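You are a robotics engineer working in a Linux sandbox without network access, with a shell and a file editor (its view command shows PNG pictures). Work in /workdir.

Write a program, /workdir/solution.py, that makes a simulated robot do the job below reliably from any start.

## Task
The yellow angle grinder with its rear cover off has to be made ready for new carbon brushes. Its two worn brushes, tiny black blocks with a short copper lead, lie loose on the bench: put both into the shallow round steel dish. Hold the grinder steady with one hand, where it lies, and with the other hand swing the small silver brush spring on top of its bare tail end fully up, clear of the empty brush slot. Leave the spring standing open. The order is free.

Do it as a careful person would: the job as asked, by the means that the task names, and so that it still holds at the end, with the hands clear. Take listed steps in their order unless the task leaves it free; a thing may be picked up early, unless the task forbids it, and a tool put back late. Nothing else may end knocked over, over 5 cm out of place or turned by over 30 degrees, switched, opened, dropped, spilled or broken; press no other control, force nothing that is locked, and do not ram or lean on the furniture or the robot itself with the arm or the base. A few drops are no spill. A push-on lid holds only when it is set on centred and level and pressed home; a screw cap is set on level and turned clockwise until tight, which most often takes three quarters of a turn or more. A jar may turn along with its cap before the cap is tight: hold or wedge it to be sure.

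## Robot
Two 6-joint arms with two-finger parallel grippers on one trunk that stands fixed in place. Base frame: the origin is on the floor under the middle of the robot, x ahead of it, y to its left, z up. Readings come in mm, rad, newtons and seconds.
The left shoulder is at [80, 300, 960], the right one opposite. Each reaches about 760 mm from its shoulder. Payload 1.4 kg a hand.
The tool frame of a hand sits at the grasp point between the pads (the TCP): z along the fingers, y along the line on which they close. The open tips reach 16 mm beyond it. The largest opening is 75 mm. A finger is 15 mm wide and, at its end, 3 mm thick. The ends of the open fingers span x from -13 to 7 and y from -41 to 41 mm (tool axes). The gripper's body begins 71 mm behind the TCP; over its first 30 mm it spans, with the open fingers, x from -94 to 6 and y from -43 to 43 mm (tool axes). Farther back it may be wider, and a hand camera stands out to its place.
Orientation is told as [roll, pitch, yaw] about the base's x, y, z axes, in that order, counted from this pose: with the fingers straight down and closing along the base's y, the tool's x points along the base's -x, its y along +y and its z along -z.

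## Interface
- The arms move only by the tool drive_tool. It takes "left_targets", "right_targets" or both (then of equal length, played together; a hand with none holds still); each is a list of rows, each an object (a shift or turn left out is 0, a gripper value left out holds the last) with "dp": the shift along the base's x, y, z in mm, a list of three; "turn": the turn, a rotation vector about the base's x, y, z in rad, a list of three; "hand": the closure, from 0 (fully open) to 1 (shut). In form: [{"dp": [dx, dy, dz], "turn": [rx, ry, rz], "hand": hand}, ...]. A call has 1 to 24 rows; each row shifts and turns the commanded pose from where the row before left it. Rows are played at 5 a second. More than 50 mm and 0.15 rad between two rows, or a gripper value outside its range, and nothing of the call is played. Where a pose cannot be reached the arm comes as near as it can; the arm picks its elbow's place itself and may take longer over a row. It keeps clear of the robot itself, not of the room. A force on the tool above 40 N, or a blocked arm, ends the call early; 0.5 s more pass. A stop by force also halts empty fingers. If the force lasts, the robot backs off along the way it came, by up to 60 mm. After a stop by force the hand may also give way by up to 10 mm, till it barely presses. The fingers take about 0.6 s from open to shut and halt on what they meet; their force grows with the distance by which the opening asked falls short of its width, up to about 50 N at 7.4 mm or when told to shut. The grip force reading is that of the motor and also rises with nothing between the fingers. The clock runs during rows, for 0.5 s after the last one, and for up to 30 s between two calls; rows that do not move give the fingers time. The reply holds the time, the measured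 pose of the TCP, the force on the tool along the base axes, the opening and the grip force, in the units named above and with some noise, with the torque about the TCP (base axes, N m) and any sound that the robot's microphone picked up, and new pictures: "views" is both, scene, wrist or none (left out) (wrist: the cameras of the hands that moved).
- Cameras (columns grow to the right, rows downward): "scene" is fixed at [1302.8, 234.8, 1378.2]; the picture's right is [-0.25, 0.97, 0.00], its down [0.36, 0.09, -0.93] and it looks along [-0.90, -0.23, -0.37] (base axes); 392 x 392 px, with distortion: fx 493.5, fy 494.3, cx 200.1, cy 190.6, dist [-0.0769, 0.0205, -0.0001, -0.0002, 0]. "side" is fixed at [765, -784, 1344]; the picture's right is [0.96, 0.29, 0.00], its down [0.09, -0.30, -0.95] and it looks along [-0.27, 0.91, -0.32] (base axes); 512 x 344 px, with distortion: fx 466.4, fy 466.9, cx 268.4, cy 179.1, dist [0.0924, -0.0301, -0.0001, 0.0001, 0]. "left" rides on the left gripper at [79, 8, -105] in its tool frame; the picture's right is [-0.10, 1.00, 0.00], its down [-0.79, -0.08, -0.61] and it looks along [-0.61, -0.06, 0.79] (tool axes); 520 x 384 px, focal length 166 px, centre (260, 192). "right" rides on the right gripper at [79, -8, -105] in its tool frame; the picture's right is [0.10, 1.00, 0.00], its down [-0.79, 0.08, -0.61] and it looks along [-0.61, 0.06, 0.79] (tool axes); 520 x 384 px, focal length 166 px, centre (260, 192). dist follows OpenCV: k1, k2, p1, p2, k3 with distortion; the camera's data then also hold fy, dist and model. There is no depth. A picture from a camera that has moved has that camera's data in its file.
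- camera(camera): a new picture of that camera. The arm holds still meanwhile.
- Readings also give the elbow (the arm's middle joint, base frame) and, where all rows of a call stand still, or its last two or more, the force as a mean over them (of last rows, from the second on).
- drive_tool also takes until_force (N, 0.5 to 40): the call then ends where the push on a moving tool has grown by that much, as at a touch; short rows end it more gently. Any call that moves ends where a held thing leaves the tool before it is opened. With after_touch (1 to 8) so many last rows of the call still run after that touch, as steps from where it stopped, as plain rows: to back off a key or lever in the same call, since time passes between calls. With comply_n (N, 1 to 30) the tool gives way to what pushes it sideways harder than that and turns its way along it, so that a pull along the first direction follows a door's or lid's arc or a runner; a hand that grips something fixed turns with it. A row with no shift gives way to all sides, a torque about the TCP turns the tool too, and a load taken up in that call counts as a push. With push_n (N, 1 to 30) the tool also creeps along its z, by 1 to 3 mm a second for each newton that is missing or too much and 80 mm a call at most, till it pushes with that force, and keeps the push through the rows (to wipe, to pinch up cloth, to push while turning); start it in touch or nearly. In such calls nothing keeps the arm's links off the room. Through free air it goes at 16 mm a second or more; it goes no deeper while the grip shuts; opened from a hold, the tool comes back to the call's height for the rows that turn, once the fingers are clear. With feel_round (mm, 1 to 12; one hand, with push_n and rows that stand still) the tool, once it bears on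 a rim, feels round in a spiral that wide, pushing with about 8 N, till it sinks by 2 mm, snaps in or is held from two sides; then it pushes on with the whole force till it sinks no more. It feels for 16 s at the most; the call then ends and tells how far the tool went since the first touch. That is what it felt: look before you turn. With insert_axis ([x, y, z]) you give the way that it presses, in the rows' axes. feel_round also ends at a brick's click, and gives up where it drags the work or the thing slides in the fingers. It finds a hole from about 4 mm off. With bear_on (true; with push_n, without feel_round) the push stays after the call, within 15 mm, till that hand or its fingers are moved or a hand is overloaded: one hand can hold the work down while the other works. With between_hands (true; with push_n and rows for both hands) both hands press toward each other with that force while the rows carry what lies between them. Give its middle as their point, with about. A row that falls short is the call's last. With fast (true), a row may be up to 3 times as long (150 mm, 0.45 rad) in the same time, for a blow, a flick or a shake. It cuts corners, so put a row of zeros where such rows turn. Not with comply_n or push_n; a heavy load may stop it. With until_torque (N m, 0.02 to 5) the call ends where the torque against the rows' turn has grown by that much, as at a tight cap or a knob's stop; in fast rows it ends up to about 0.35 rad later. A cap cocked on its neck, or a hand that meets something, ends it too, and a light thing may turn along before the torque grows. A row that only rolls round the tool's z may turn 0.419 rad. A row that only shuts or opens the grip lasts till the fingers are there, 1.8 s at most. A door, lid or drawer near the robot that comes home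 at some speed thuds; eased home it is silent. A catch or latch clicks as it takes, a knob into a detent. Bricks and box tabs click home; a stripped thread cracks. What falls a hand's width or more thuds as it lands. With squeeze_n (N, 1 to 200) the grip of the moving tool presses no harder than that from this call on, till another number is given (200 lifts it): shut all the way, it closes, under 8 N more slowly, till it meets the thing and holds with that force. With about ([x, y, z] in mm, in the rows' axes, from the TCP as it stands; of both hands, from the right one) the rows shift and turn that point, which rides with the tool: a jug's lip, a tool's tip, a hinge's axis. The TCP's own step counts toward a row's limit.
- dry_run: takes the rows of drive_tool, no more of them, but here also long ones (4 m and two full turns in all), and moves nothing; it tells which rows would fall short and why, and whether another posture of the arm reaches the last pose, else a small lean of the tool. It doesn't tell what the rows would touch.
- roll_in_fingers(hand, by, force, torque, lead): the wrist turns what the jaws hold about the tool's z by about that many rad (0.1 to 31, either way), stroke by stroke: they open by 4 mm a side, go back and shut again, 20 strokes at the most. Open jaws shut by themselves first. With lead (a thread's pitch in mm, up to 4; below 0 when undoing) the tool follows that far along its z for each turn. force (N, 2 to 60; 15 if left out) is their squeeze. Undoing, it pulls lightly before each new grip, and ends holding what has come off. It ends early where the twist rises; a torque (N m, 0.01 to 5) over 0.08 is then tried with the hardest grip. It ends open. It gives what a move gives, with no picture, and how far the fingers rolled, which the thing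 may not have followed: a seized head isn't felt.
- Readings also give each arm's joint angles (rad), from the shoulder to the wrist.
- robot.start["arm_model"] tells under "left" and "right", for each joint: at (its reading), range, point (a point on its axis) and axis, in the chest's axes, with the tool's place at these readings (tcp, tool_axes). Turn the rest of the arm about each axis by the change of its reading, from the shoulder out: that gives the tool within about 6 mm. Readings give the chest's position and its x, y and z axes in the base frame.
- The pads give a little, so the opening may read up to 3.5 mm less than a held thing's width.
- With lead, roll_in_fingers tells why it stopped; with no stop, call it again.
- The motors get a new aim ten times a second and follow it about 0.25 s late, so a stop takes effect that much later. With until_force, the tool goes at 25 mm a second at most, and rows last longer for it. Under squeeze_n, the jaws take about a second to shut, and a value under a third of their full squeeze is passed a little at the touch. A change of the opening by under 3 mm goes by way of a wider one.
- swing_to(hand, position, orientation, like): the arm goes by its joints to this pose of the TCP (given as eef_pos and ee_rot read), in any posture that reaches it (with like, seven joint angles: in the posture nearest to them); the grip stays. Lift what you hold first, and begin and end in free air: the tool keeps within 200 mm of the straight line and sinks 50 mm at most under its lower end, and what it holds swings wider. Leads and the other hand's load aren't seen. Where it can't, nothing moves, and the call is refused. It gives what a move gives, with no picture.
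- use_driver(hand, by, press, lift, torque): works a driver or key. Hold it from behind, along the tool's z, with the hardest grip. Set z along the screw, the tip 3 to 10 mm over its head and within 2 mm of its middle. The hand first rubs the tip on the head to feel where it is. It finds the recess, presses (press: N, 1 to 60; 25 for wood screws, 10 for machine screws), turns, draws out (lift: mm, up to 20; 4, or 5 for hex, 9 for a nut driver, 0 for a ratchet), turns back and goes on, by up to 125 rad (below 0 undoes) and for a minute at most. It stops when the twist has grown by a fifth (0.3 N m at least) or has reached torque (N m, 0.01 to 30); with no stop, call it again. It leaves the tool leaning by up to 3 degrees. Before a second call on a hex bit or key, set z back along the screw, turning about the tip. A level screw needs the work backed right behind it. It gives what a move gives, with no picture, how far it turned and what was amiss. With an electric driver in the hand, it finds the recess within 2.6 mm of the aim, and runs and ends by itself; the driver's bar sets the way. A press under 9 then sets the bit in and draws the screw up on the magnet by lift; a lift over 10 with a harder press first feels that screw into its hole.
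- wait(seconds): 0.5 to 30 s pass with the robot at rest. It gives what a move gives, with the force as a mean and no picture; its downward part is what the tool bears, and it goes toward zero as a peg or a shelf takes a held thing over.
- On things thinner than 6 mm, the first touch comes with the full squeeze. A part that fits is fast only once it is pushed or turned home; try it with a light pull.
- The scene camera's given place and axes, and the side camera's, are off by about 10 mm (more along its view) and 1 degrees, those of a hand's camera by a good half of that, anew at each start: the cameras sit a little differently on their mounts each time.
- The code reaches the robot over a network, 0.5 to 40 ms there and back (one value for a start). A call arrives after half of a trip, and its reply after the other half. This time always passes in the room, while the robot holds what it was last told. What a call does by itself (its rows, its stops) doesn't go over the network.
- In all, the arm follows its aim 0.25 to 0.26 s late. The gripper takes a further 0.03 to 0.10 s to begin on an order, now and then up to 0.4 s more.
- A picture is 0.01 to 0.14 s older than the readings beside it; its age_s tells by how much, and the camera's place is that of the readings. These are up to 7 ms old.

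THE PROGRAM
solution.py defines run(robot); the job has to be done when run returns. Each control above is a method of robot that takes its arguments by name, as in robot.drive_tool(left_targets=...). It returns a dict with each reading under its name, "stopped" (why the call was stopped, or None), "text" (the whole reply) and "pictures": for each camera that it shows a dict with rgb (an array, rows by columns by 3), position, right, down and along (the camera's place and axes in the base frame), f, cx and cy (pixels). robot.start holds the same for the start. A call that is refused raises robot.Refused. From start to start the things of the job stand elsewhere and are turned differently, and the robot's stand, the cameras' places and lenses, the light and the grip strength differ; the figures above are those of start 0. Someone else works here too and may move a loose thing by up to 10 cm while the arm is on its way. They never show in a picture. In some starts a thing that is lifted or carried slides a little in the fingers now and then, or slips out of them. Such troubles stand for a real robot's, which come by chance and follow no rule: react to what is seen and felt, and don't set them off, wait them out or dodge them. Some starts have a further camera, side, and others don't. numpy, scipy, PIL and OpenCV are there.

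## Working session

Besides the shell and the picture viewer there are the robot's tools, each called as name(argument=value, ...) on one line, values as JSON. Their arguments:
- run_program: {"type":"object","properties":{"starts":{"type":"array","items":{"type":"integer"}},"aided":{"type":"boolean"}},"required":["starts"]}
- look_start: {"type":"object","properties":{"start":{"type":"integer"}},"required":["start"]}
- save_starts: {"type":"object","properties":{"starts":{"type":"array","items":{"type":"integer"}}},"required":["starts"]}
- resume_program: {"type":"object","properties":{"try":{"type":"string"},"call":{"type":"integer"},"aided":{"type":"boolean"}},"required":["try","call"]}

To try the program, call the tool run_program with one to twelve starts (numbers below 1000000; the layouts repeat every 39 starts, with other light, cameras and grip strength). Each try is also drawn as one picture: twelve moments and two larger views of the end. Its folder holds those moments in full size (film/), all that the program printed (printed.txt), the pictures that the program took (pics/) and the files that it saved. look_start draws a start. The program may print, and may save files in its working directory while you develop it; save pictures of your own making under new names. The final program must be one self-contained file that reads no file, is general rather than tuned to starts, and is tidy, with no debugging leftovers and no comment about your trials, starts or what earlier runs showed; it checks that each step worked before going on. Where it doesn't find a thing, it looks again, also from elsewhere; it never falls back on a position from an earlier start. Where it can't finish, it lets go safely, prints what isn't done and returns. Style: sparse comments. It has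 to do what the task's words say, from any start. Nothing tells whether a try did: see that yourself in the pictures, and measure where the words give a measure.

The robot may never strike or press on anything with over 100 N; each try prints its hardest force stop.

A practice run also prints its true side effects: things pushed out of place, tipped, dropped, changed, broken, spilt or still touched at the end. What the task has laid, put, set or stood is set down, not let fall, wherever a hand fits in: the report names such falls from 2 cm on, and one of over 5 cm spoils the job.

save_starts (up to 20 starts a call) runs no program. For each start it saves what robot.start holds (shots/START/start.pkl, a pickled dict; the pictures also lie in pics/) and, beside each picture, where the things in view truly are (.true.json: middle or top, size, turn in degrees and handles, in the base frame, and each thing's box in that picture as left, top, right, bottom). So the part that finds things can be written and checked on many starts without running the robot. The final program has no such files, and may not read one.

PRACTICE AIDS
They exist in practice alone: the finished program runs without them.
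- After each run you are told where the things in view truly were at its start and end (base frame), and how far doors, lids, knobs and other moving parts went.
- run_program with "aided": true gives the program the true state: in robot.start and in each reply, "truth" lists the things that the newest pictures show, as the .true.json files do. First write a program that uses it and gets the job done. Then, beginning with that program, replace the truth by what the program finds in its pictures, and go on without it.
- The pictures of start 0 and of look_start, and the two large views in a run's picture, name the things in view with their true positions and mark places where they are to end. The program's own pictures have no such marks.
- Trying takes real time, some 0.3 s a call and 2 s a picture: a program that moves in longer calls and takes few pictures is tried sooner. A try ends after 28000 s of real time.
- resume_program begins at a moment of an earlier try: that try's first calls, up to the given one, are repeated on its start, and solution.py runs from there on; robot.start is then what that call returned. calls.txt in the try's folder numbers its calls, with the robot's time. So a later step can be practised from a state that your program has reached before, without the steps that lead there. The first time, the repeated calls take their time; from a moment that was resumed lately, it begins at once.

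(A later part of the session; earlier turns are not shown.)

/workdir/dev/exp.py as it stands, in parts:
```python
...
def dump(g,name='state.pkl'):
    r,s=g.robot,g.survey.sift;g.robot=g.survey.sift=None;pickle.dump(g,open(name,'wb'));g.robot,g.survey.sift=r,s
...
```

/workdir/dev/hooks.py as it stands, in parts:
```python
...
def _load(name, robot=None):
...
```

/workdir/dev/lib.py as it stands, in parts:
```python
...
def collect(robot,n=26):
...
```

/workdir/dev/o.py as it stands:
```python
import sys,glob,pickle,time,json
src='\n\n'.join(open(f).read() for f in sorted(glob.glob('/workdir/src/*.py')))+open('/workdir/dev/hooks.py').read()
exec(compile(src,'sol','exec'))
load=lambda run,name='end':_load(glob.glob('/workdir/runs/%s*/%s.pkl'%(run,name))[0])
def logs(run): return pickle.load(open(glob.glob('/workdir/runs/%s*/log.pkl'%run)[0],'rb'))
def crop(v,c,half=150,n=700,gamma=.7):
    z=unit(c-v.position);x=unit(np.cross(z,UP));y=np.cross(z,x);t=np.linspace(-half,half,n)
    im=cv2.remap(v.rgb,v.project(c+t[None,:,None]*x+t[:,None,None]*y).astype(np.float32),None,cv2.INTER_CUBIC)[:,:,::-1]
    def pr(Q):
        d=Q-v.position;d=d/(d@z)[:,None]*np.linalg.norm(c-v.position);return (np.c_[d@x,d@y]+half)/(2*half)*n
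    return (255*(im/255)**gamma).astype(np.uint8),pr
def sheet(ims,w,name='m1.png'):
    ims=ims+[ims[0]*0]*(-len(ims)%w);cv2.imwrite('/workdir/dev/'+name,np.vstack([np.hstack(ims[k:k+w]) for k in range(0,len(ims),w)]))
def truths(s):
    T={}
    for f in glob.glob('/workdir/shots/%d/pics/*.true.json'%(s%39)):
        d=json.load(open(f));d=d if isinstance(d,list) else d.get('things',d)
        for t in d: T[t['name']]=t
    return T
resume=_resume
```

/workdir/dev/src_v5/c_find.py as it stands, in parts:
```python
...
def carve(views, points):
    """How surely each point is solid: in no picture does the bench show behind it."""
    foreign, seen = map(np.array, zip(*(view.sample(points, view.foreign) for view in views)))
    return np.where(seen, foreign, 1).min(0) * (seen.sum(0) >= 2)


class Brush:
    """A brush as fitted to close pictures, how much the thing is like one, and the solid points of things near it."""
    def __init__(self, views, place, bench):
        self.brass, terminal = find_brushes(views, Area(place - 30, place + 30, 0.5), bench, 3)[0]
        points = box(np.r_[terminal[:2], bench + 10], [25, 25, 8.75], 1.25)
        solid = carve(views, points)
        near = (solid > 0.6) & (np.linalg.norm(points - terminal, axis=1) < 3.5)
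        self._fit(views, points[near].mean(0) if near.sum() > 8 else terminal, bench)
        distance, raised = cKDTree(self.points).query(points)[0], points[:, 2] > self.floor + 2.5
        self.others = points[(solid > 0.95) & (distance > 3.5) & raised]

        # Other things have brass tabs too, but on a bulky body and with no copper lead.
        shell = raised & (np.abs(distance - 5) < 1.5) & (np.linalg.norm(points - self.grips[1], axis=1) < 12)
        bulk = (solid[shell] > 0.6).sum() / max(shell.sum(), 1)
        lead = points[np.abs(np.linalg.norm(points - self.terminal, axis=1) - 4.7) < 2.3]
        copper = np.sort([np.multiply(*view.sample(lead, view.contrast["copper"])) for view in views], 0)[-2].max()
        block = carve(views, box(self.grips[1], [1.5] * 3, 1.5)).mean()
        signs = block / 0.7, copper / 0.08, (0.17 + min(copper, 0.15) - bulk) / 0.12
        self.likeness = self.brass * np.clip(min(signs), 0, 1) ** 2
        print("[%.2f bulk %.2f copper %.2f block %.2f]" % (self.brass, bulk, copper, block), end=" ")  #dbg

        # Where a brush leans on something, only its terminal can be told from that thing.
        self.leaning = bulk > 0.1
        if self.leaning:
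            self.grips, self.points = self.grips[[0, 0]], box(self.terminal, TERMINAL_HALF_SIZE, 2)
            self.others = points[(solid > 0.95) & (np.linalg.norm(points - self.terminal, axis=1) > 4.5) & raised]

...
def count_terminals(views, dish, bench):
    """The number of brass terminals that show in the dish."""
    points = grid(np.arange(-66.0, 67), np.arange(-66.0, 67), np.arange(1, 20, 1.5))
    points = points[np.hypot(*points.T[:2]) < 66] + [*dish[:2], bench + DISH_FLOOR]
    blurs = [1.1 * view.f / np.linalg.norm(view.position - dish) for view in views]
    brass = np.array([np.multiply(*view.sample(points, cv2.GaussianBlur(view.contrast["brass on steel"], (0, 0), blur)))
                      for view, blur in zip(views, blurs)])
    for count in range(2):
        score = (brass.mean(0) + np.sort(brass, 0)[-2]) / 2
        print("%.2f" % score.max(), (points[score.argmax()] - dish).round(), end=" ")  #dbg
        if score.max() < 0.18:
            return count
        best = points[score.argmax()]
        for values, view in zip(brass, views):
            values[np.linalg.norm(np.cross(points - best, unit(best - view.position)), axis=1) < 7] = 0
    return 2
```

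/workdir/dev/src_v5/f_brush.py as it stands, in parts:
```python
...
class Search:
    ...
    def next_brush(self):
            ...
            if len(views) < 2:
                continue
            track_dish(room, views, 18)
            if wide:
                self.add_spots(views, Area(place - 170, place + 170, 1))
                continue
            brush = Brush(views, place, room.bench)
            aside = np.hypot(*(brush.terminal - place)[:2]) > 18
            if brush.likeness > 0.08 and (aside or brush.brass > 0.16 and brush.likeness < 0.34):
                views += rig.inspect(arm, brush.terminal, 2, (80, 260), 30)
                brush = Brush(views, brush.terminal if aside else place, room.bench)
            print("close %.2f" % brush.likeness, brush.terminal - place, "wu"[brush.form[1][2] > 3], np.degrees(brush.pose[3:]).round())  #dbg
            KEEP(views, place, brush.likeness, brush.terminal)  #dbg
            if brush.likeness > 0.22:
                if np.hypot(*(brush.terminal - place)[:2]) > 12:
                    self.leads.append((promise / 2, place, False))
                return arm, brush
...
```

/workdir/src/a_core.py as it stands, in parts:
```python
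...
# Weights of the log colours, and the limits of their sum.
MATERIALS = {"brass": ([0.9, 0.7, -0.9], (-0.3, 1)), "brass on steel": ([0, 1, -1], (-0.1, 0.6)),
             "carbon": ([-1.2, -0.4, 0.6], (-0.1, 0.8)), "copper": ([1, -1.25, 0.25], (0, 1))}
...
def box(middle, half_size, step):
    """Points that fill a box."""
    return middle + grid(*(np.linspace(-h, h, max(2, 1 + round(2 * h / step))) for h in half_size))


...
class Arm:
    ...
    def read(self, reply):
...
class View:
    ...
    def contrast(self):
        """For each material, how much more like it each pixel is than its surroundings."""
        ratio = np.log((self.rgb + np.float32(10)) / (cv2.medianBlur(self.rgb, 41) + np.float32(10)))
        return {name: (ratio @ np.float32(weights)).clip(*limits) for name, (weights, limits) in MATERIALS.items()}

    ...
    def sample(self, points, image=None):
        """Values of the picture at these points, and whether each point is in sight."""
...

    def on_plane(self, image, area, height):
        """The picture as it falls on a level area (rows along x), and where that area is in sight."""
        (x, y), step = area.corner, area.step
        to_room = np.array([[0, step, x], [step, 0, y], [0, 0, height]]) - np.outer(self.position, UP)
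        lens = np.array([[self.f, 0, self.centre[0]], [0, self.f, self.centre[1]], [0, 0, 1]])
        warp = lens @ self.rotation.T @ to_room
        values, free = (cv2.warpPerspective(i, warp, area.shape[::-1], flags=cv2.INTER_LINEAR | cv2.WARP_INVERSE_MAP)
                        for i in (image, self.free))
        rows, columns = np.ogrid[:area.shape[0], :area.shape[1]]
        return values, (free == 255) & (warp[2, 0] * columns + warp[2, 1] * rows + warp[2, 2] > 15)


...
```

```bash
cd /workdir/dev; cat > t140.py <<'E'
import glob,re,os,numpy as np
np.set_printoptions(precision=2,suppress=True,linewidth=200)
for d in sorted(glob.glob('/workdir/runs/0[3-9]*')):
    f=d+'/dbg.txt' if os.path.exists(d+'/dbg.txt') else d+'/printed.txt'
    k=-1
    for blk in open(f).read().split('\nlead')[1:]:
        m=re.findall(r'\[(\S+) bulk (\S+) copper (\S+) block (\S+)\]',blk);c=re.search(r'close (\S+)',blk)
        if c: k+=1
        if not m or not c: continue
        v=np.array([*map(float,m[-1]),float(c[1])])
        if v[0]>0.18 and v[1]>0.08 and v[2]>0.04: print(os.path.basename(d),int(d.split('start')[1])%39,k,v,'DOWN' if 'down [' in blk else '',blk[:32].replace('\n',' '))
E
python t140.py
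```

```text
034_start132 15 0 [0.58 0.51 0.07 1.   0.  ]   0.55 [695. 331. 924.] False lef
034_start138 21 0 [0.61 0.61 0.05 1.   0.  ]   0.52 [761. 286. 929.] False lef
034_start143 26 1 [0.27 0.94 0.1  1.   0.  ]   0.30 [605. 316. 925.] False lef
043_start162 6 0 [0.62 0.96 0.05 1.   0.  ]   0.49 [696. 259. 927.] False lef
043_start177 21 1 [0.59 0.64 0.05 1.   0.  ]   0.29 [761. 288. 929.] False lef
043_start177 21 2 [0.56 0.68 0.96 1.   0.  ]   0.29 [741. 305. 933.] False lef
044_start176 20 2 [0.58 0.69 0.07 0.97 0.  ]   0.36 [690. 318. 927.] False lef
044_start178 22 1 [0.57 0.63 0.07 1.   0.  ]   0.29 [696. 314. 927.] False lef
044_start178 22 2 [0.54 0.79 0.07 1.   0.  ]   0.21 [681. 334. 927.] False lef
044_start178 22 3 [0.3  0.7  0.29 1.   0.  ]   0.19 [671. 294. 920.] False lef
044_start178 22 4 [0.2  0.84 0.13 0.83 0.  ]   0.18 [482. 382. 932.] False lef
044_start180 24 0 [0.68 0.09 0.19 1.   0.68] DOWN  0.50 [ 638. -142.  935.] False 
044_start181 25 1 [0.52 0.74 0.06 0.98 0.  ]   0.22 [694. 329. 929.] False lef
044_start181 25 2 [0.5  0.69 0.86 1.   0.  ]   0.20 [679. 350. 927.] False lef
044_start181 25 3 [0.27 0.77 0.25 0.96 0.  ]   0.19 [494. 398. 933.] False lef
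045_start192 36 1 [0.58 0.6  0.06 1.   0.  ]   0.44 [720. 239. 921.] False lef
051_start228 33 1 [0.5  0.54 0.06 1.   0.  ]   0.35 [702. 309. 929.] False lef
051_start228 33 2 [0.53 0.49 0.85 0.91 0.01]   0.32 [685. 326. 932.] False lef
051_start233 38 3 [0.44 0.09 0.24 0.99 0.44]   1.00 [750. -48. 913.] False rig
051_start233 38 12 [0.48 0.09 0.44 0.97 0.48]   1.00 [794. -58. 913.] False rig
055_start248 14 17 [0.28 0.73 0.83 1.   0.  ]   0.40 [ 737. -207.  931.] False 
055_start248 14 22 [0.59 0.16 0.2  0.94 0.59]   1.00 [809. -49. 917.] False rig
055_start272 38 1 [0.57 0.64 0.1  0.94 0.  ]   0.21 [696. 324. 922.] False lef
055_start272 38 2 [0.49 0.45 0.84 0.   0.  ]   0.20 [710. 304. 922.] False lef
064_start283 10 2 [0.5  0.53 0.08 1.   0.  ]   0.42 [530. 381. 928.] False lef
064_start283 10 3 [0.39 0.47 0.07 1.   0.  ]   0.31 [508. 359. 921.] False lef
064_start283 10 9 [0.25 0.09 0.05 0.66 0.22]   0.21 [682.  -1. 921.] False rig
064_start283 10 11 [0.38 0.24 0.67 1.   0.38]   0.20 [ 540. -247.  928.] False 
064_start283 10 12 [0.35 0.6  0.63 0.99 0.  ]   1.00 [ 539. -245.  919.] False 
064_start283 10 13 [0.28 0.37 0.83 1.   0.28]   0.17 [ 543. -183.  927.] False 
064_start283 10 14 [0.35 0.64 0.75 1.   0.  ]   1.00 [ 541. -182.  919.] False 
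064_start283 10 15 [0.67 0.64 0.12 1.   0.  ]   0.17 [509. 396. 934.] False lef
064_start283 10 16 [0.2  0.31 0.07 0.87 0.  ]   0.16 [764.  37. 934.] False lef
064_start283 10 18 [0.64 0.7  0.06 0.91 0.  ]   0.22 [521. 424. 925.] False lef
064_start283 10 20 [0.33 0.24 0.79 0.77 0.33]   0.15 [ 541. -214.  928.] False 
064_start283 10 21 [0.35 0.36 0.76 1.   0.35]   1.00 [ 534. -236.  919.] False 
064_start283 10 22 [0.37 0.63 0.78 1.   0.  ]   1.00 [ 511. -200.  919.] False 
064_start283 10 23 [0.32 0.59 0.78 1.   0.  ]   1.00 [ 545. -231.  919.] False 
064_start283 10 24 [0.27 0.58 0.22 0.9  0.  ]   0.15 [566. 149. 928.] False lef
065_start314 2 1 [0.6  0.6  0.05 1.   0.  ]   0.44 [705. 314. 922.] False lef
066_start318 6 1 [0.6  0.54 0.05 1.   0.  ]   0.44 [698. 258. 926.] False lef
066_start324 12 1 [0.39 0.21 0.33 0.94 0.32] DOWN  0.31 [ 518. -114.  941.] False 
067_start330 18 1 [0.59 0.61 0.06 1.   0.  ]   0.41 [696. 318. 925.] False lef
067_start363 12 1 [0.48 0.41 0.05 1.   0.  ]   0.38 [516. 391. 938.] False lef
067_start363 12 2 [0.41 0.28 0.34 0.98 0.05]   0.34 [ 518. -112.  942.] False 
067_start363 12 3 [0.21 0.43 0.21 1.   0.  ]   0.27 [495. 369. 929.] False lef
067_start363 12 7 [0.45 0.24 0.44 1.   0.21]   0.20 [ 519. -118.  938.] False 
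067_start363 12 10 [0.29 0.6  0.83 1.   0.  ]   0.17 [ 544. -184.  932.] False 
067_start363 12 11 [0.31 0.21 0.1  0.96 0.07]   0.20 [508. 436. 929.] False lef
067_start363 12 12 [0.58 0.6  0.06 1.   0.  ]   0.17 [502. 412. 930.] False lef
067_start402 12 1 [0.46 0.25 0.33 0.98 0.14]   0.37 [ 516. -114.  942.] False 
067_start402 12 2 [0.41 0.85 0.06 1.   0.  ]   0.27 [496. 368. 929.] False lef
067_start441 12 1 [0.35 0.3  0.42 0.97 0.01]   0.38 [ 518. -114.  942.] False 
067_start441 12 2 [0.44 0.62 0.06 1.   0.  ]   0.24 [494. 369. 928.] False lef
067_start441 12 4 [0.52 0.95 0.06 1.   0.  ]   0.22 [515. 392. 934.] False lef
067_start441 12 10 [0.33 0.27 0.42 0.98 0.05]   0.17 [ 518. -120.  940.] False 
067_start441 12 11 [0.24 0.14 0.18 0.99 0.24]   0.27 [634. 359. 934.] False lef
067_start441 12 13 [0.26 0.87 0.11 1.   0.  ]   0.19 [633. 352. 934.] False lef
067_start441 12 16 [0.43 0.12 0.09 0.85 0.43]   0.21 [510. 432. 931.] False lef
067_start441 12 17 [0.45 0.46 0.06 1.   0.  ]   1.00 [509. 435. 926.] False lef
067_start441 12 18 [0.65 0.57 0.08 1.   0.  ]   0.20 [504. 407. 931.] False lef
067_start441 12 19 [0.58 0.54 0.94 1.   0.  ]   0.18 [510. 421. 933.] False lef
067_start441 12 22 [0.21 0.14 0.22 0.8  0.21]   0.15 [777. -19. 928.] False rig
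067_start441 12 25 [0.27 0.7  0.1  0.98 0.  ]   0.19 [ 581. -289.  928.] False 
```

```bash
cd /workdir/dev; cat > t141.py <<'E'
from o import *
S=[('066_start324',1),('067_start363',2),('067_start402',1),('067_start441',1),('067_start441',11),('067_start441',16),('067_start441',22),('067_start363',10),('064_start283',11)]
ims=[]
for r,k in S:
    rig,keep,_=load(r);V,place,l,c=keep[k]
    row=[crop(v,c,25,200)[0] for v in V][:5]
    for im in row: cv2.putText(im,'%s %d'%(r[9:],k),(2,12),0,.4,(0,255,0))
    ims+=row+[row[0]*0]*(5-len(row))
sheet(ims[:25],5);sheet(ims[25:],5,'m2.png')
E
python t141.py
```

```text
(no output)
```

View /workdir/dev/m1.png

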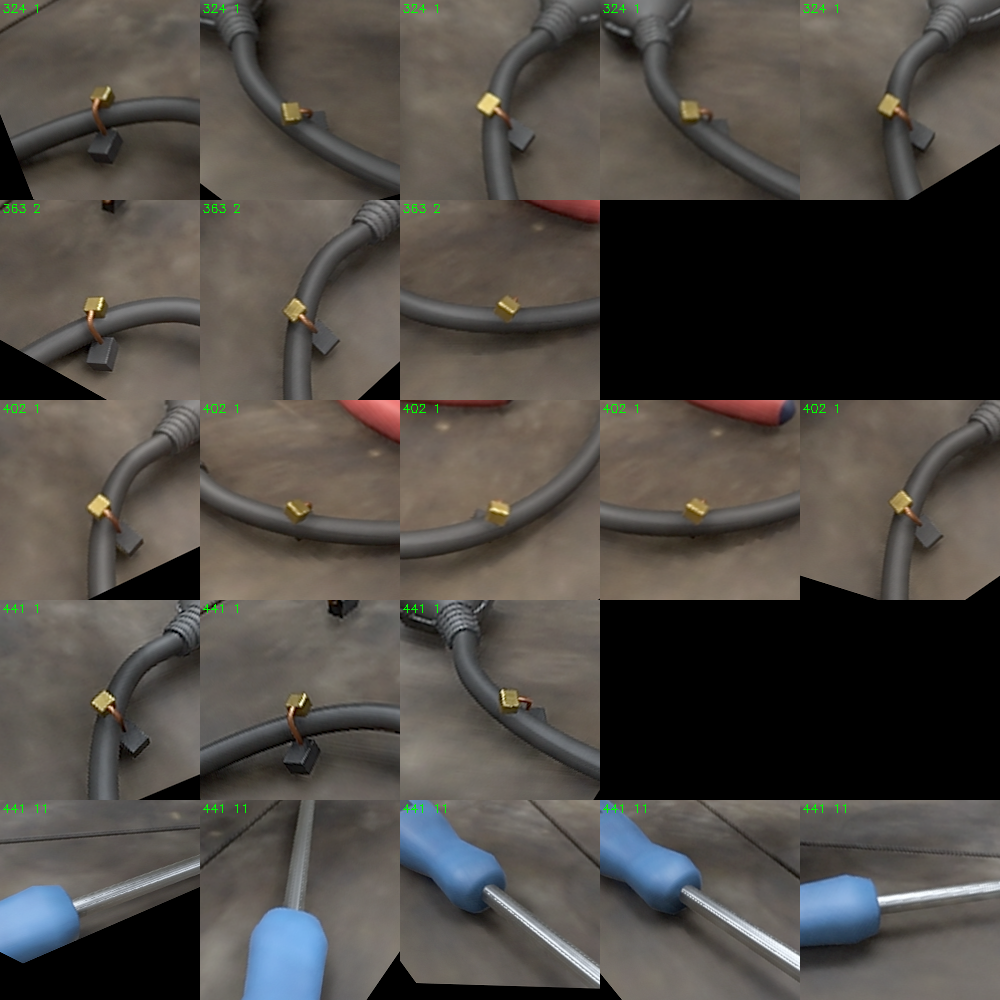

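View /workdir/dev/m2.png

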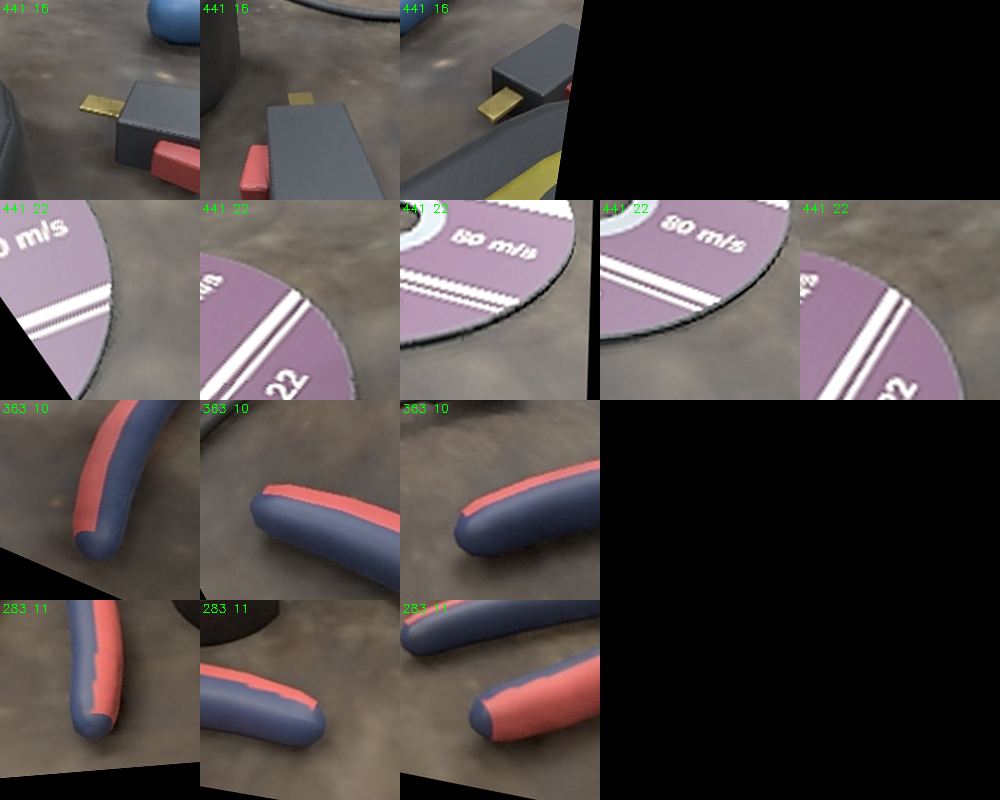

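```bash
cd /workdir/dev; nproc; cat > t142.py <<'E'
import os;os.environ['OMP_NUM_THREADS']='1';os.environ['OPENBLAS_NUM_THREADS']='1'
from o import *
import re,io,contextlib,multiprocessing as mp
cv2.setNumThreads(1)
def job(d):
    out=[]
    try: rig,keep,_=_load(d+'/end.pkl')
    except Exception as e: return out
    f=d+'/dbg.txt' if os.path.exists(d+'/dbg.txt') else d+'/printed.txt'
    blks=[b for b in open(f).read().split('\nlead')[1:] if re.search(r'close (\S+)',b)]
    keep=[k for k in keep if len(k)==4]
    if len(keep)!=len(blks): return out
    for k,((V,place,l,c),b) in enumerate(zip(keep,blks)):
        if l<0.01 and not re.search(r'\[0\.[2-9]\d bulk',b): continue
        t='T' if 'down [' in b else 'D' if 'dragged' in b else '?'
        out.append((os.path.basename(d),k,t,[(v.rgb,v.free,v.position,v.rotation,v.f,v.centre) for v in V],place,c,l,rig.room.bench))
    return out
from o import _load
D=sorted(glob.glob('/workdir/runs/0[3-9]*'))
with mp.Pool(4) as p: R=sum(p.map(job,D,1),[])
pickle.dump(R,open('close.pkl','wb'));print(len(R),{t:sum(r[2]==t for r in R) for t in 'TD?'})
E
time python t142.py; ls -la close.pkl
```

```text
2
Still running in the background as job /tmp/bash_jobs.1000/93a2a4580b53 (pid 22790).
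```

```bash
cat /tmp/bash_jobs.1000/93a2a4580b53/std* ; cat /tmp/bash_jobs.1000/93a2a4580b53/rc; ps aux | grep t142 | head; free -m; ls -la /workdir/dev/close.pkl
```

```text
2
agent    22945  0.0  0.0   4320  2664 ?        S    07:41   0:00 grep t142
               total        used        free      shared  buff/cache   available
Mem:            3987        2905        1173          13          64        1081
Swap:              0           0           0
-rw-r--r-- 1 agent agent 155361833 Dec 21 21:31 /workdir/dev/close.pklcat: /tmp/bash_jobs.1000/93a2a4580b53/rc: No such file or directory
```

```bash
kill -- -$(cat /tmp/bash_jobs.1000/93a2a4580b53/pid); sleep 2; ps aux | grep -c "t142.py"; cd /workdir/dev; df -h /workdir | tail -1; mkdir -p cl; cat > t142.py <<'E'
from o import *
from o import _load
import re,gc
for d in sorted(glob.glob('/workdir/runs/0[3-9]*')):
    out=[];name='cl/%s.pkl'%os.path.basename(d) if (os:=__import__('os')) else 0
    if os.path.exists(name) or not os.path.exists(d+'/end.pkl'): continue
    f=d+'/dbg.txt' if os.path.exists(d+'/dbg.txt') else d+'/printed.txt'
    blks=[b for b in open(f).read().split('\nlead')[1:] if re.search(r'close (\S+)',b)]
    if not blks or 'bulk' not in blks[0]: continue
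    rig,keep,_=pickle.load(open(d+'/end.pkl','rb'))
    keep=[k for k in keep if len(k)==4]
    if len(keep)==len(blks):
      for k,((V,place,l,c),b) in enumerate(zip(keep,blks)):
        if l<0.01 and not re.search(r'\[0\.[2-9]\d bulk',b): continue
        t='T' if 'down [' in b else 'D' if 'dragged' in b else '?'
        out.append((os.path.basename(d),k,t,[{n:v[n] for n in 'rgb free position rotation f centre'.split()} for v in V],place,c,l,rig['room']['bench']))
    pickle.dump(out,open(name,'wb'));del rig,keep,out;gc.collect()
E
sed -i 's/^import re,gc/import re,gc,os/; s/ if (os:=__import__(.os.)) else 0//' t142.py; time timeout 500 python t142.py; ls cl | wc -l; du -sh cl
```

```text
1
/dev/vda        252G   22G   61G  26% /
60
640M	cl
real	0m27.217s
user	0m4.911s
sys	0m16.399s
```

```bash
cd /workdir/dev; cat > t143.py <<'E'
from o import *
import io,contextlib,re
def mk(d):
    v=object.__new__(View);v.__dict__.update(d);return v
def samples(pat='*'):
    for f in sorted(glob.glob('cl/%s.pkl'%pat)):
        for r,k,t,V,place,c,l,bench in pickle.load(open(f,'rb')): yield r,k,t,[mk(v) for v in V],place,c,l,bench
if __name__=='__main__':
  R=[]
  for r,k,t,V,place,c,l,bench in samples():
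    s=io.StringIO()
    with contextlib.redirect_stdout(s): b=Brush(V,c if np.hypot(*(c-place)[:2])>18 else place,bench)
    m=list(map(float,re.search(r'\[(\S+) bulk (\S+) copper (\S+) block (\S+)\]',s.getvalue()).groups()))
    P=box(b.terminal,[1.2]*3,1.2)
    gold=np.sort([np.multiply(*v.sample(P,v.contrast['brass on steel'])).mean() for v in V])
    pts=box(np.r_[b.terminal[:2],bench+10],[25,25,8.75],1.25);sol=carve(V,pts)>.6
    near=np.hypot(*(pts-b.terminal).T[:2])<20
    vol=(sol&near&(pts[:,2]>b.floor+2.5)).sum()*1.25**3
    R.append((r,k,t,*m,np.median(gold),vol,b.terminal[2]-bench,b.likeness))
  pickle.dump(R,open('feat.pkl','wb'))
E
time OMP_NUM_THREADS=1 timeout 560 python t143.py; cat > t144.py <<'E'
import pickle,numpy as np
np.set_printoptions(precision=2,suppress=True,linewidth=200)
R=pickle.load(open('feat.pkl','rb'))
print('brass bulk copper block gold vol z like')
for t in 'TD':
    A=np.array([r[3:] for r in R if r[2]==t]);print(t,len(A));print(np.percentile(A,[0,3,10,50,90,97,100],axis=0))
for r in R:
    if r[2]=='?' and r[3]>.18 and r[7]>.15 or r[2]!='?' and r[4]>.08: print(r[0],int(r[0].split('start')[1])%39,r[1],r[2],np.array(r[3:]))
E
python t144.py
```

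```text
brass bulk copper block gold vol z like
T 113
[[   0.31    0.      0.07    0.69    0.19  296.88   -0.13    0.25]
 [   0.34    0.      0.14    0.92    0.39  316.56    6.05    0.32]
 [   0.42    0.      0.16    0.96    0.42  407.81    7.89    0.42]
 [   0.53    0.01    0.26    1.      0.48  679.69   10.29    0.53]
 [   0.68    0.04    0.33    1.      0.51 1006.25   12.05    0.68]
 [   0.69    0.07    0.39    1.      0.52 1636.95   12.63    0.69]
 [   0.73    0.22    0.45    1.      0.54 2761.72   13.91    0.73]]
D 1
[[   0.35    0.51    0.76    1.      0.04 4689.45    9.23    0.  ]
 [   0.35    0.51    0.76    1.      0.04 4689.45    9.23    0.  ]
 [   0.35    0.51    0.76    1.      0.04 4689.45    9.23    0.  ]
 [   0.35    0.51    0.76    1.      0.04 4689.45    9.23    0.  ]
 [   0.35    0.51    0.76    1.      0.04 4689.45    9.23    0.  ]
 [   0.35    0.51    0.76    1.      0.04 4689.45    9.23    0.  ]
 [   0.35    0.51    0.76    1.      0.04 4689.45    9.23    0.  ]]
034_start132 15 0 ? [   0.57    0.47    0.07    1.      0.54 1970.7     4.48    0.  ]
034_start138 21 0 ? [   0.62    0.62    0.05    1.      0.49 2423.83    1.42    0.  ]
034_start138 21 1 ? [  0.53   0.01   0.22   1.     0.5  523.44   5.73   0.53]
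034_start138 21 3 ? [  0.42   0.01   0.15   0.88   0.39 312.5    5.02   0.42]
034_start138 21 4 ? [  0.49   0.     0.11   0.99   0.42 253.91   5.72   0.49]
034_start143 26 1 ? [    0.26     1.       0.07     1.       0.52 12955.08     6.49     0.  ]
034_start143 26 2 ? [  0.49   0.01   0.32   0.97   0.5  445.31  10.37   0.49]
034_start146 29 1 ? [  0.32   0.01   0.29   1.     0.45 388.67   8.64   0.32]
034_start146 29 2 ? [  0.44   0.03   0.23   1.     0.46 523.44   8.51   0.44]
034_start146 29 3 ? [  0.43   0.02   0.18   0.99   0.48 537.11   8.71   0.43]
034_start146 29 4 ? [  0.37   0.01   0.2    0.99   0.46 373.05   8.62   0.37]
034_start146 29 5 ? [  0.53   0.08   0.22   0.99   0.46 751.95   8.6    0.53]
034_start146 29 6 ? [  0.38   0.04   0.17   0.98   0.47 484.38   8.6    0.38]
043_start162 6 0 ? [   0.62    0.96    0.04    1.      0.54 4845.7     7.5     0.  ]
043_start177 21 1 ? [   0.59    0.63    0.05    1.      0.55 2875.      2.45    0.  ]
043_start177 21 3 ? [  0.39   0.02   0.13   0.99   0.42 378.91   6.96   0.39]
044_start174 18 1 ? [   0.57    0.58    0.04    1.      0.53 2794.92    7.22    0.  ]
044_start176 20 0 ? [  0.62   0.01   0.24   1.     0.48 787.11   8.75   0.62]
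044_start176 20 2 ? [   0.58    0.69    0.06    0.97    0.47 2978.52    4.74    0.  ]
044_start178 22 1 ? [   0.56    0.59    0.07    1.      0.52 5916.02   10.14    0.  ]
044_start178 22 2 ? [   0.52    0.81    0.19    1.      0.39 6019.53   10.37    0.  ]
044_start178 22 3 ? [   0.66    0.66    0.18    1.      0.49 3712.89    8.33    0.  ]
044_start181 25 1 ? [   0.53    0.7     0.05    1.      0.55 4851.56    6.68    0.  ]
045_start170 14 1 ? [  0.5    0.02   0.21   1.     0.22 548.83  10.73   0.5 ]
045_start170 14 2 ? [  0.56   0.01   0.16   1.     0.33 484.38  10.52   0.56]
045_start170 14 3 ? [  0.47   0.02   0.1    0.93   0.31 417.97   1.42   0.47]
045_start170 14 4 ? [  0.47   0.05   0.12   0.96   0.34 519.53   1.59   0.47]
045_start170 14 5 ? [  0.51   0.02   0.16   0.97   0.41 423.83   1.47   0.51]
045_start170 14 6 ? [  0.54   0.04   0.19   0.97   0.42 414.06   0.86   0.54]
045_start170 14 7 ? [  0.48   0.03   0.18   0.96   0.38 492.19   1.21   0.48]
045_start170 14 8 ? [  0.52   0.03   0.2    0.98   0.4  404.3    1.15   0.52]
045_start188 32 0 ? [  0.51   0.01   0.34   0.99   0.49 664.06   7.83   0.51]
045_start188 32 2 ? [   0.36    0.      0.38    1.      0.32 4574.22    8.98    0.36]
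045_start191 35 1 ? [  0.4    0.04   0.26   1.     0.45 759.77  10.74   0.4 ]
045_start192 36 1 ? [   0.59    0.59    0.06    1.      0.48 2429.69    1.99    0.  ]
051_start226 31 1 ? [   0.59    0.69    0.03    0.99    0.54 3308.59    9.07    0.  ]
051_start228 33 1 ? [   0.52    0.51    0.06    1.      0.51 2865.23    5.93    0.  ]
051_start233 38 1 ? [   0.55    0.05    0.3     1.      0.41 1208.98   10.59    0.55]
051_start233 38 2 ? [  0.47   0.01   0.18   1.     0.48 341.8    0.01   0.47]
051_start233 38 3 ? [  0.44   0.08   0.24   0.99   0.37 578.12  -0.     0.44]
051_start233 38 4 ? [  0.3    0.01   0.26   0.98   0.39 298.83  -0.31   0.3 ]
051_start233 38 5 ? [  0.35   0.01   0.25   0.98   0.33 312.5    0.5    0.35]
051_start233 38 6 ? [  0.31   0.     0.19   0.98   0.36 251.95  -0.73   0.31]
051_start233 38 7 ? [  0.42   0.     0.19   1.     0.45 257.81  -0.19   0.42]
051_start233 38 8 ? [  0.38   0.04   0.2    0.99   0.44 691.41  -0.26   0.38]
051_start233 38 9 ? [  0.38   0.03   0.14   1.     0.45 482.42  -0.68   0.38]
051_start233 38 10 ? [  0.41   0.05   0.21   1.     0.47 857.42  -0.29   0.41]
051_start233 38 11 ? [   0.41    0.      0.14    0.98    0.39 1744.14   -0.05    0.41]
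051_start233 38 12 ? [   0.4     0.1     0.18    0.98    0.27 5396.48   -0.79    0.4 ]
051_start233 38 13 ? [   0.38    0.      0.13    0.98    0.32 4367.19    0.69    0.38]
055_start248 14 1 ? [  0.5    0.01   0.2    1.     0.41 460.94  11.84   0.5 ]
055_start248 14 2 ? [  0.65   0.01   0.37   0.98   0.39 572.27   2.71   0.65]
055_start248 14 3 ? [  0.6    0.     0.19   0.98   0.41 484.38   2.55   0.6 ]
055_start248 14 5 ? [  0.56   0.01   0.18   0.97   0.41 611.33   2.93   0.56]
055_start248 14 6 ? [  0.58   0.03   0.1    1.     0.31 535.16   2.79   0.58]
055_start248 14 7 ? [  0.61   0.02   0.17   1.     0.38 410.16   2.59   0.61]
055_start248 14 8 ? [  0.55   0.01   0.18   0.96   0.39 646.48   3.08   0.55]
055_start248 14 9 ? [  0.51   0.03   0.15   0.98   0.37 687.5    2.47   0.51]
055_start248 14 10 ? [  0.47   0.02   0.12   0.97   0.32 603.52   2.46   0.47]
055_start248 14 11 ? [  0.51   0.     0.22   0.95   0.39 611.33   3.04   0.51]
055_start248 14 12 ? [  0.51   0.03   0.18   0.86   0.32 611.33   2.49   0.51]
055_start248 14 13 ? [  0.6    0.     0.17   0.97   0.38 587.89   2.64   0.6 ]
055_start248 14 14 ? [  0.53   0.01   0.29   0.97   0.41 568.36   3.14   0.53]
055_start248 14 15 ? [  0.48   0.     0.18   0.94   0.4  519.53   2.96   0.48]
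055_start248 14 16 ? [  0.52   0.     0.14   0.94   0.39 552.73   3.05   0.52]
055_start248 14 18 ? [  0.5    0.     0.2    0.97   0.42 550.78   2.33   0.5 ]
055_start248 14 19 ? [  0.55   0.01   0.16   0.94   0.36 595.7    3.07   0.55]
055_start248 14 20 ? [  0.55   0.     0.18   0.93   0.36 533.2    2.43   0.55]
055_start248 14 21 ? [  0.53   0.01   0.16   0.95   0.35 695.31   2.91   0.53]
055_start248 14 22 ? [   0.6     0.19    0.21    0.97    0.37 1193.36    3.2     0.6 ]
055_start272 38 1 ? [   0.59    0.65    0.11    0.94    0.33 3771.48    7.85    0.  ]
055_start272 38 3 T [  0.42   0.11   0.17   0.95   0.19 703.12   9.22   0.42]
064_start276 3 2 ? [   0.59    0.54    0.03    1.      0.53 2785.16    6.36    0.  ]
064_start283 10 2 ? [   0.48    0.28    0.11    1.      0.49 2123.05    3.04    0.  ]
064_start283 10 3 ? [   0.54    0.56    0.11    0.92    0.51 2656.25    4.62    0.  ]
064_start283 10 15 ? [   0.66    0.65    0.12    1.      0.5  3933.59    4.37    0.  ]
064_start283 10 16 ? [   0.2     0.3     0.07    0.87    0.21 4337.89    9.73    0.  ]
064_start283 10 18 ? [   0.64    0.73    0.14    0.9     0.49 3218.75    3.39    0.  ]
064_start283 10 21 D [   0.35    0.51    0.76    1.      0.04 4689.45    9.23    0.  ]
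064_start283 10 24 ? [   0.27    0.56    0.17    0.87    0.44 1322.27    6.09    0.  ]
065_start314 2 1 ? [   0.59    0.59    0.05    1.      0.55 2875.      5.39    0.  ]
065_start319 7 1 ? [   0.62    0.53    0.04    1.      0.49 2708.98    7.64    0.  ]
065_start319 7 2 ? [   0.51    0.47    0.05    1.      0.55 2533.2     7.38    0.  ]
066_start318 6 1 ? [   0.6     0.54    0.04    1.      0.46 2494.14    4.77    0.  ]
066_start324 12 1 T [   0.45    0.22    0.32    0.95    0.46 2349.61   10.79    0.29]
067_start330 18 1 ? [   0.6     0.58    0.05    1.      0.53 2615.23    6.74    0.  ]
067_start363 12 0 ? [  0.25   0.01   0.21   0.46   0.42 128.91   8.95   0.11]
067_start363 12 1 ? [   0.48    0.51    0.07    1.      0.52 2273.44    2.42    0.  ]
067_start363 12 2 ? [   0.39    0.3     0.31    0.99    0.47 2341.8     9.28    0.02]
067_start363 12 3 ? [   0.45    0.42    0.18    1.      0.53 1605.47    2.66    0.  ]
067_start363 12 7 ? [   0.46    0.23    0.44    1.      0.45 2699.22    8.5     0.26]
067_start363 12 11 ? [  0.3    0.22   0.11   1.     0.49 808.59   2.49   0.08]
067_start363 12 12 ? [   0.58    0.61    0.06    0.99    0.5  3019.53    2.49    0.  ]
067_start402 12 0 ? [ 0.4   0.    0.21  0.26  0.46 74.22  7.15  0.05]
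067_start402 12 1 ? [   0.46    0.23    0.36    0.98    0.47 1755.86    8.51    0.25]
067_start402 12 2 ? [   0.6     0.88    0.05    1.      0.45 4748.05    1.52    0.  ]
067_start441 12 0 ? [  0.53   0.     0.27   1.     0.47 591.8    8.66   0.53]
067_start441 12 1 ? [   0.33    0.3     0.38    0.97    0.47 2906.25   11.88    0.01]
067_start441 12 2 ? [   0.6     0.59    0.04    1.      0.5  4039.06    4.07    0.  ]
067_start441 12 4 ? [   0.57    0.67    0.05    0.99    0.52 4384.77    3.24    0.  ]
067_start441 12 7 ? [  0.58   0.     0.24   0.99   0.5  701.17  10.22   0.58]
067_start441 12 10 ? [   0.34    0.26    0.43    0.98    0.41 2968.75   11.94    0.1 ]
067_start441 12 16 ? [  0.44   0.14   0.1    0.86   0.41 962.89   3.37   0.44]
067_start441 12 17 ? [   0.5     0.51    0.06    1.      0.42 2208.98    3.73    0.  ]
067_start441 12 18 ? [   0.66    0.56    0.06    1.      0.49 3746.09    2.46    0.  ]
067_start441 12 19 ? [   0.59    0.7     0.14    1.      0.49 3531.25    3.7     0.  ]
067_start441 12 25 ? [    0.25     0.65     0.09     0.97     0.17 13007.81    13.58     0.  ]
real	3m2.547s
user	2m56.161s
sys	0m6.245s
```

```bash
cd /workdir/dev; cat > t145.py <<'E'
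import cv2,numpy as np,json,glob
np.set_printoptions(precision=2,suppress=True,linewidth=200)
def L(f): return cv2.imread(f+'.png',0).astype(np.float32),json.load(open(f+'.json'))
a,ja=L('../runs/067_start402/pics/059_left');print(ja)
for k in range(60,72):
    b,jb=L('../runs/068_start402/pics/%03d_left'%k)
    s=cv2.phaseCorrelate(a[20:180,100:400].copy(),b[20:180,100:400].copy())
    print(k,s,np.array(jb['position'])-ja['position'],jb.get('age_s'))
E
python t145.py; cat > t146.py <<'E'
from o import *
rig,keep,_=load('067_start402');V,place,l,c=keep[0]
log,calls=logs('067_start402')
print([ (v.support,np.degrees(v.play).round(2).tolist(),np.degrees(v.q).round().tolist()) for v in V])
ims=[crop(v,c,30,300)[0] for v in V]
for im in ims: cv2.drawMarker(im,(150,150),(0,255,0),0,8)
sheet(ims,5)
for k in range(40,62): print(k,calls[k][0],len(calls[k][1].get('left_targets',[])),log[k]['time_s'],np.degrees(log[k]['left_joint angles']).round(2).tolist(),log[k]['left_force'])
E
python t146.py
```

```text
{'position': [448.6, -29.4, 1029.8], 'right': [0.6096, 0.2448, -0.754], 'down': [0.5756, 0.5173, 0.6334], 'along': [0.5451, -0.8201, 0.1745], 'f': 165.7, 'cx': 260.0, 'cy': 192.0, 'age_s': 0.098}
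60 ((0.008362878002003526, -0.009094283056739982), 0.9807530711491903) [ 0.   0.  -0.1] 0.098
61 ((-0.007542649796874912, 0.022123440681468765), 0.9707197281519572) [ 0.   0.  -0.1] 0.121
62 ((-0.006432356628266689, 0.01979710010606084), 0.9791914052963256) [ 0.   0.  -0.1] 0.101
63 ((-0.036327422740328075, 0.005543822072411331), 0.9757166312535603) [ 0.   0.  -0.1] 0.114
64 ((-0.033912018474183014, 0.02734504557460582), 0.9808072299957276) [ 0.   0.  -0.1] 0.104
65 ((-0.021062128384954804, 0.012219990377047907), 0.9816984424591064) [ 0.   0.  -0.1] 0.107
66 ((-0.0032600717472632823, 0.011227764547356855), 0.9732549018859863) [ 0.   0.  -0.1] 0.12
67 ((-0.008623198219765982, 0.01332243927458876), 0.9762959340413412) [ 0.   0.  -0.1] 0.1
68 ((-0.017018951531355242, -0.004319996615734567), 0.9744467833836873) [ 0.   0.  -0.1] 0.123
69 ((-0.04473581273126115, 0.0004831655135433266), 0.97536212571462) [ 0.   0.  -0.1] 0.103
70 ((-0.03264974104561702, -0.007981659476172354), 0.9797203652064006) [ 0.   0.  -0.1] 0.116
71 ((-0.027646622274005495, 0.001777238865102504), 0.9870123723347982) [ 0.   0.  -0.1] 0.096
[(160, [0.0, 0.07, 0.1, 0.14, -0.13, 0.15], [42.0, 32.0, 78.0, 6.0, 52.0, -66.0]), (81, [0.4, 0.23, 0.21, 0.33, -0.06, -0.01], [30.0, 58.0, 35.0, 21.0, 37.0, 37.0]), (167, [-0.19, 0.06, 0.1, 0.21, -0.29, -0.14], [39.0, 42.0, 55.0, 30.0, 103.0, 62.0]), (217, [-0.02, 0.17, 0.24, 0.3, 0.12, 0.04], [53.0, 55.0, 35.0, 25.0, 127.0, -30.0]), (132, [-0.13, 0.03, 0.12, 0.27, -0.52, 0.05], [50.0, 26.0, 101.0, -32.0, 143.0, 75.0])]
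40 drive_tool 1 83.0 [-16.27, 6.99, 0.0, 75.69, 67.61, 60.22, 42.8] [-3.1, -1.0, -3.8]
41 drive_tool 24 88.3 [42.28, 28.59, 0.0, 77.92, 6.47, 51.8, -65.89] [-2.4, 1.5, 3.1]
42 drive_tool 5 89.8 [42.51, 31.8, 0.0, 78.38, 5.61, 51.62, -66.18] [-2.0, 2.1, -0.2]Traceback (most recent call last):
  File "/workdir/dev/t146.py", line 8, in <module>
    for k in range(40,62): print(k,calls[k][0],len(calls[k][1].get('left_targets',[])),log[k]['time_s'],np.degrees(log[k]['left_joint angles']).round(2).tolist(),log[k]['left_force'])
                                                                                       ~~~~~~^^^^^^^^^^
KeyError: 'time_s'
```

View /workdir/dev/m1.png

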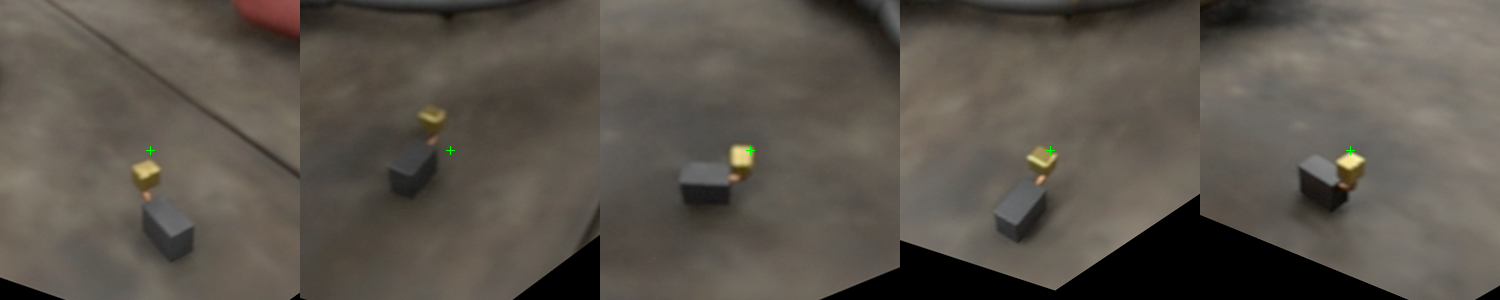

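```bash
cd /workdir; cp -r src dev/src_v6; python - <<'E'
p='src/c_find.py';s=open(p).read()
old=s[s.index("        # Other things have brass tabs too"):s.index("        # Where a brush leans")]
new='''        # Other things have brass tabs too, but on a bulky body and with no copper lead.
        shell = raised & (np.abs(distance - 5) < 1.5) & (np.linalg.norm(points - self.grips[1], axis=1) < 12)
        bulk = (solid[shell] > 0.6).sum() / max(shell.sum(), 1)
        lead = points[np.abs(np.linalg.norm(points - self.terminal, axis=1) - 4.7) < 2.3]
        copper = np.sort([view.shows(lead, "copper") for view in views], 0)[-2].max()
        golden = np.median([view.shows(box(self.terminal, [1.2] * 3, 1.2), "gold").mean() for view in views])
        block = carve(views, box(self.grips[1], [1.5] * 3, 1.5)).mean()
        signs = golden / 0.2, block / 0.7, copper / 0.08, (0.06 + 1.2 * min(copper, 0.33) - bulk) / 0.12
        self.likeness = self.brass * np.clip(min(signs), 0, 1) ** 2
        self.doubtful = self.brass > 0.16 and golden > 0.15 and bulk < 0.4 and self.likeness < 0.34
        print("[%.2f bulk %.2f copper %.2f block %.2f] gold %.2f" % (self.brass, bulk, copper, block, golden), end=" ")  #dbg

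'''
s=s.replace(old,new).replace('view.contrast["brass on steel"]','view.contrast["gold"]')
open(p,'w').write(s)
p='src/a_core.py';s=open(p).read()
s=s.replace('"brass on steel"','"gold"')
s=s.replace('''    def on_plane(self, image, area, height):''','''    def shows(self, points, material):
        return np.multiply(*self.sample(points, self.contrast[material]))

    def on_plane(self, image, area, height):''')
open(p,'w').write(s)
p='src/f_brush.py';s=open(p).read()
s=s.replace("if brush.likeness > 0.08 and (aside or brush.brass > 0.16 and brush.likeness < 0.34):","if brush.doubtful or aside and brush.likeness > 0.08:")
open(p,'w').write(s)
E
cd dev; cat t132.py; OMP_NUM_THREADS=1 timeout 500 python t132.py 067_start402 067_start363
```

```text
from o import *
import multiprocessing as mp,io,contextlib
cv2.setNumThreads(1)
def replay(run,limit=4):
    rig,keep,_=load(run);V=rig.survey.views;n0=len(load(run,'map_room').survey.views)
    for a in rig.arms: a.calibration[:]=0
    S=rig.survey=Survey(rig.arms)
    for v in V: v.play[:]=0;v.place()
    for v in V[:n0]: S.add(v)
    b=measure_bench(S);d=find_dish(S.views,Area(*WORKSPACE,2),b)[0]
    T=truths(int(run.split('start')[1]));print(run,'dish err',d-T['steel parts dish']['centre']-[0,0,20],*[np.r_[np.degrees(a.calibration[:6]),a.calibration[18:]] for a in rig.arms])
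    shift=d-load(run,'map_room').room.dish
    out=[]
    for k in [k for k in keep if len(k)==4][:limit]:
        for v in V[len(S.views):V.index(k[0][-1])+1]:
            v.place();S.add(v)
            if len(k[0])>2 and v is k[0][2] or v is k[0][-1]: S.solve()
        B=Brush(k[0][:3],k[3]+shift,b);print('old %.2f new %.2f'%(k[2],B.likeness),B.terminal,[np.linalg.norm(B.sight(v)[0]).round(1).item() for v in k[0]])
    print('   drift',find_dish(S.views[:n0],Area(d-100,d+100,1),b)[0]-d,(100*np.degrees([v.play for v in S.views[n0:]]).std(0)).round())
def one(run):
    o=io.StringIO()
    with contextlib.redirect_stdout(o): replay(run)
    return o.getvalue()
if __name__=='__main__':
    for t in mp.Pool(2).imap(one,sys.argv[1:]): print(t,end='')
067_start402 dish err [-15.   -2.    6.6] [ -0.3  -0.3   0.1  -0.6  -0.6   2.4 -19.   -2.9   6.7] [-0.3  0.4 -1.6  9.1 -1.1  0.8 19.   2.9 -6.7]
[0.27 bulk 0.02 copper 0.17 block 0.27] gold 0.45 old 0.05 new 0.04 [486.4 -85.2 935.2] [0.4, 9.4, 0.6, 0.7, 0.7]
[0.43 bulk 0.26 copper 0.18 block 0.98] gold 0.47 old 0.14 new 0.01 [ 513.  -138.7  935.7] [0.1, 0.6, 0.2, 0.3, 0.5]
[0.65 bulk 0.92 copper 0.06 block 1.00] gold 0.45 old 0.00 new 0.00 [539.5 369.6 929.3] [0.7, 1.9, 0.9]
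[0.27 bulk 0.01 copper 0.02 block 0.77] gold -0.05 old 0.00 new 0.00 [652.3 -25.4 925.9] [0.7, 4.1]
   drift [ 0. -1. -4.] [12.  3.  3.  4.  9. 10.]
067_start363 dish err [-13.    0.    4.1] [ -0.3   0.1  -0.   -0.9  -0.7   2.5 -19.7  -3.3   7.4] [-0.3  0.3 -1.5  9.  -1.1  0.7 19.7  3.3 -7.4]
[0.30 bulk 0.01 copper 0.19 block 0.64] gold 0.45 old 0.03 new 0.26 [487.1 -84.8 934.6] [0.0, 7.5, 1.8, 8.5, 4.0]
[0.51 bulk 0.47 copper 0.06 block 1.00] gold 0.52 old 0.00 new 0.00 [539.5 369.5 928.3] [0.5, 2.5, 1.2]
[0.40 bulk 0.27 copper 0.34 block 0.99] gold 0.48 old 0.05 new 0.40 [ 513.6 -137.6  936.6] [0.1, 0.3, 0.9]
[0.47 bulk 0.48 copper 0.06 block 1.00] gold 0.53 old 0.00 new 0.00 [539.4 369.  928.1] [1.4, 0.0, 0.8, 1.4, 0.9]
   drift [-1. -1. -2.] [13.  3.  3.  4.  9.  7.]
```

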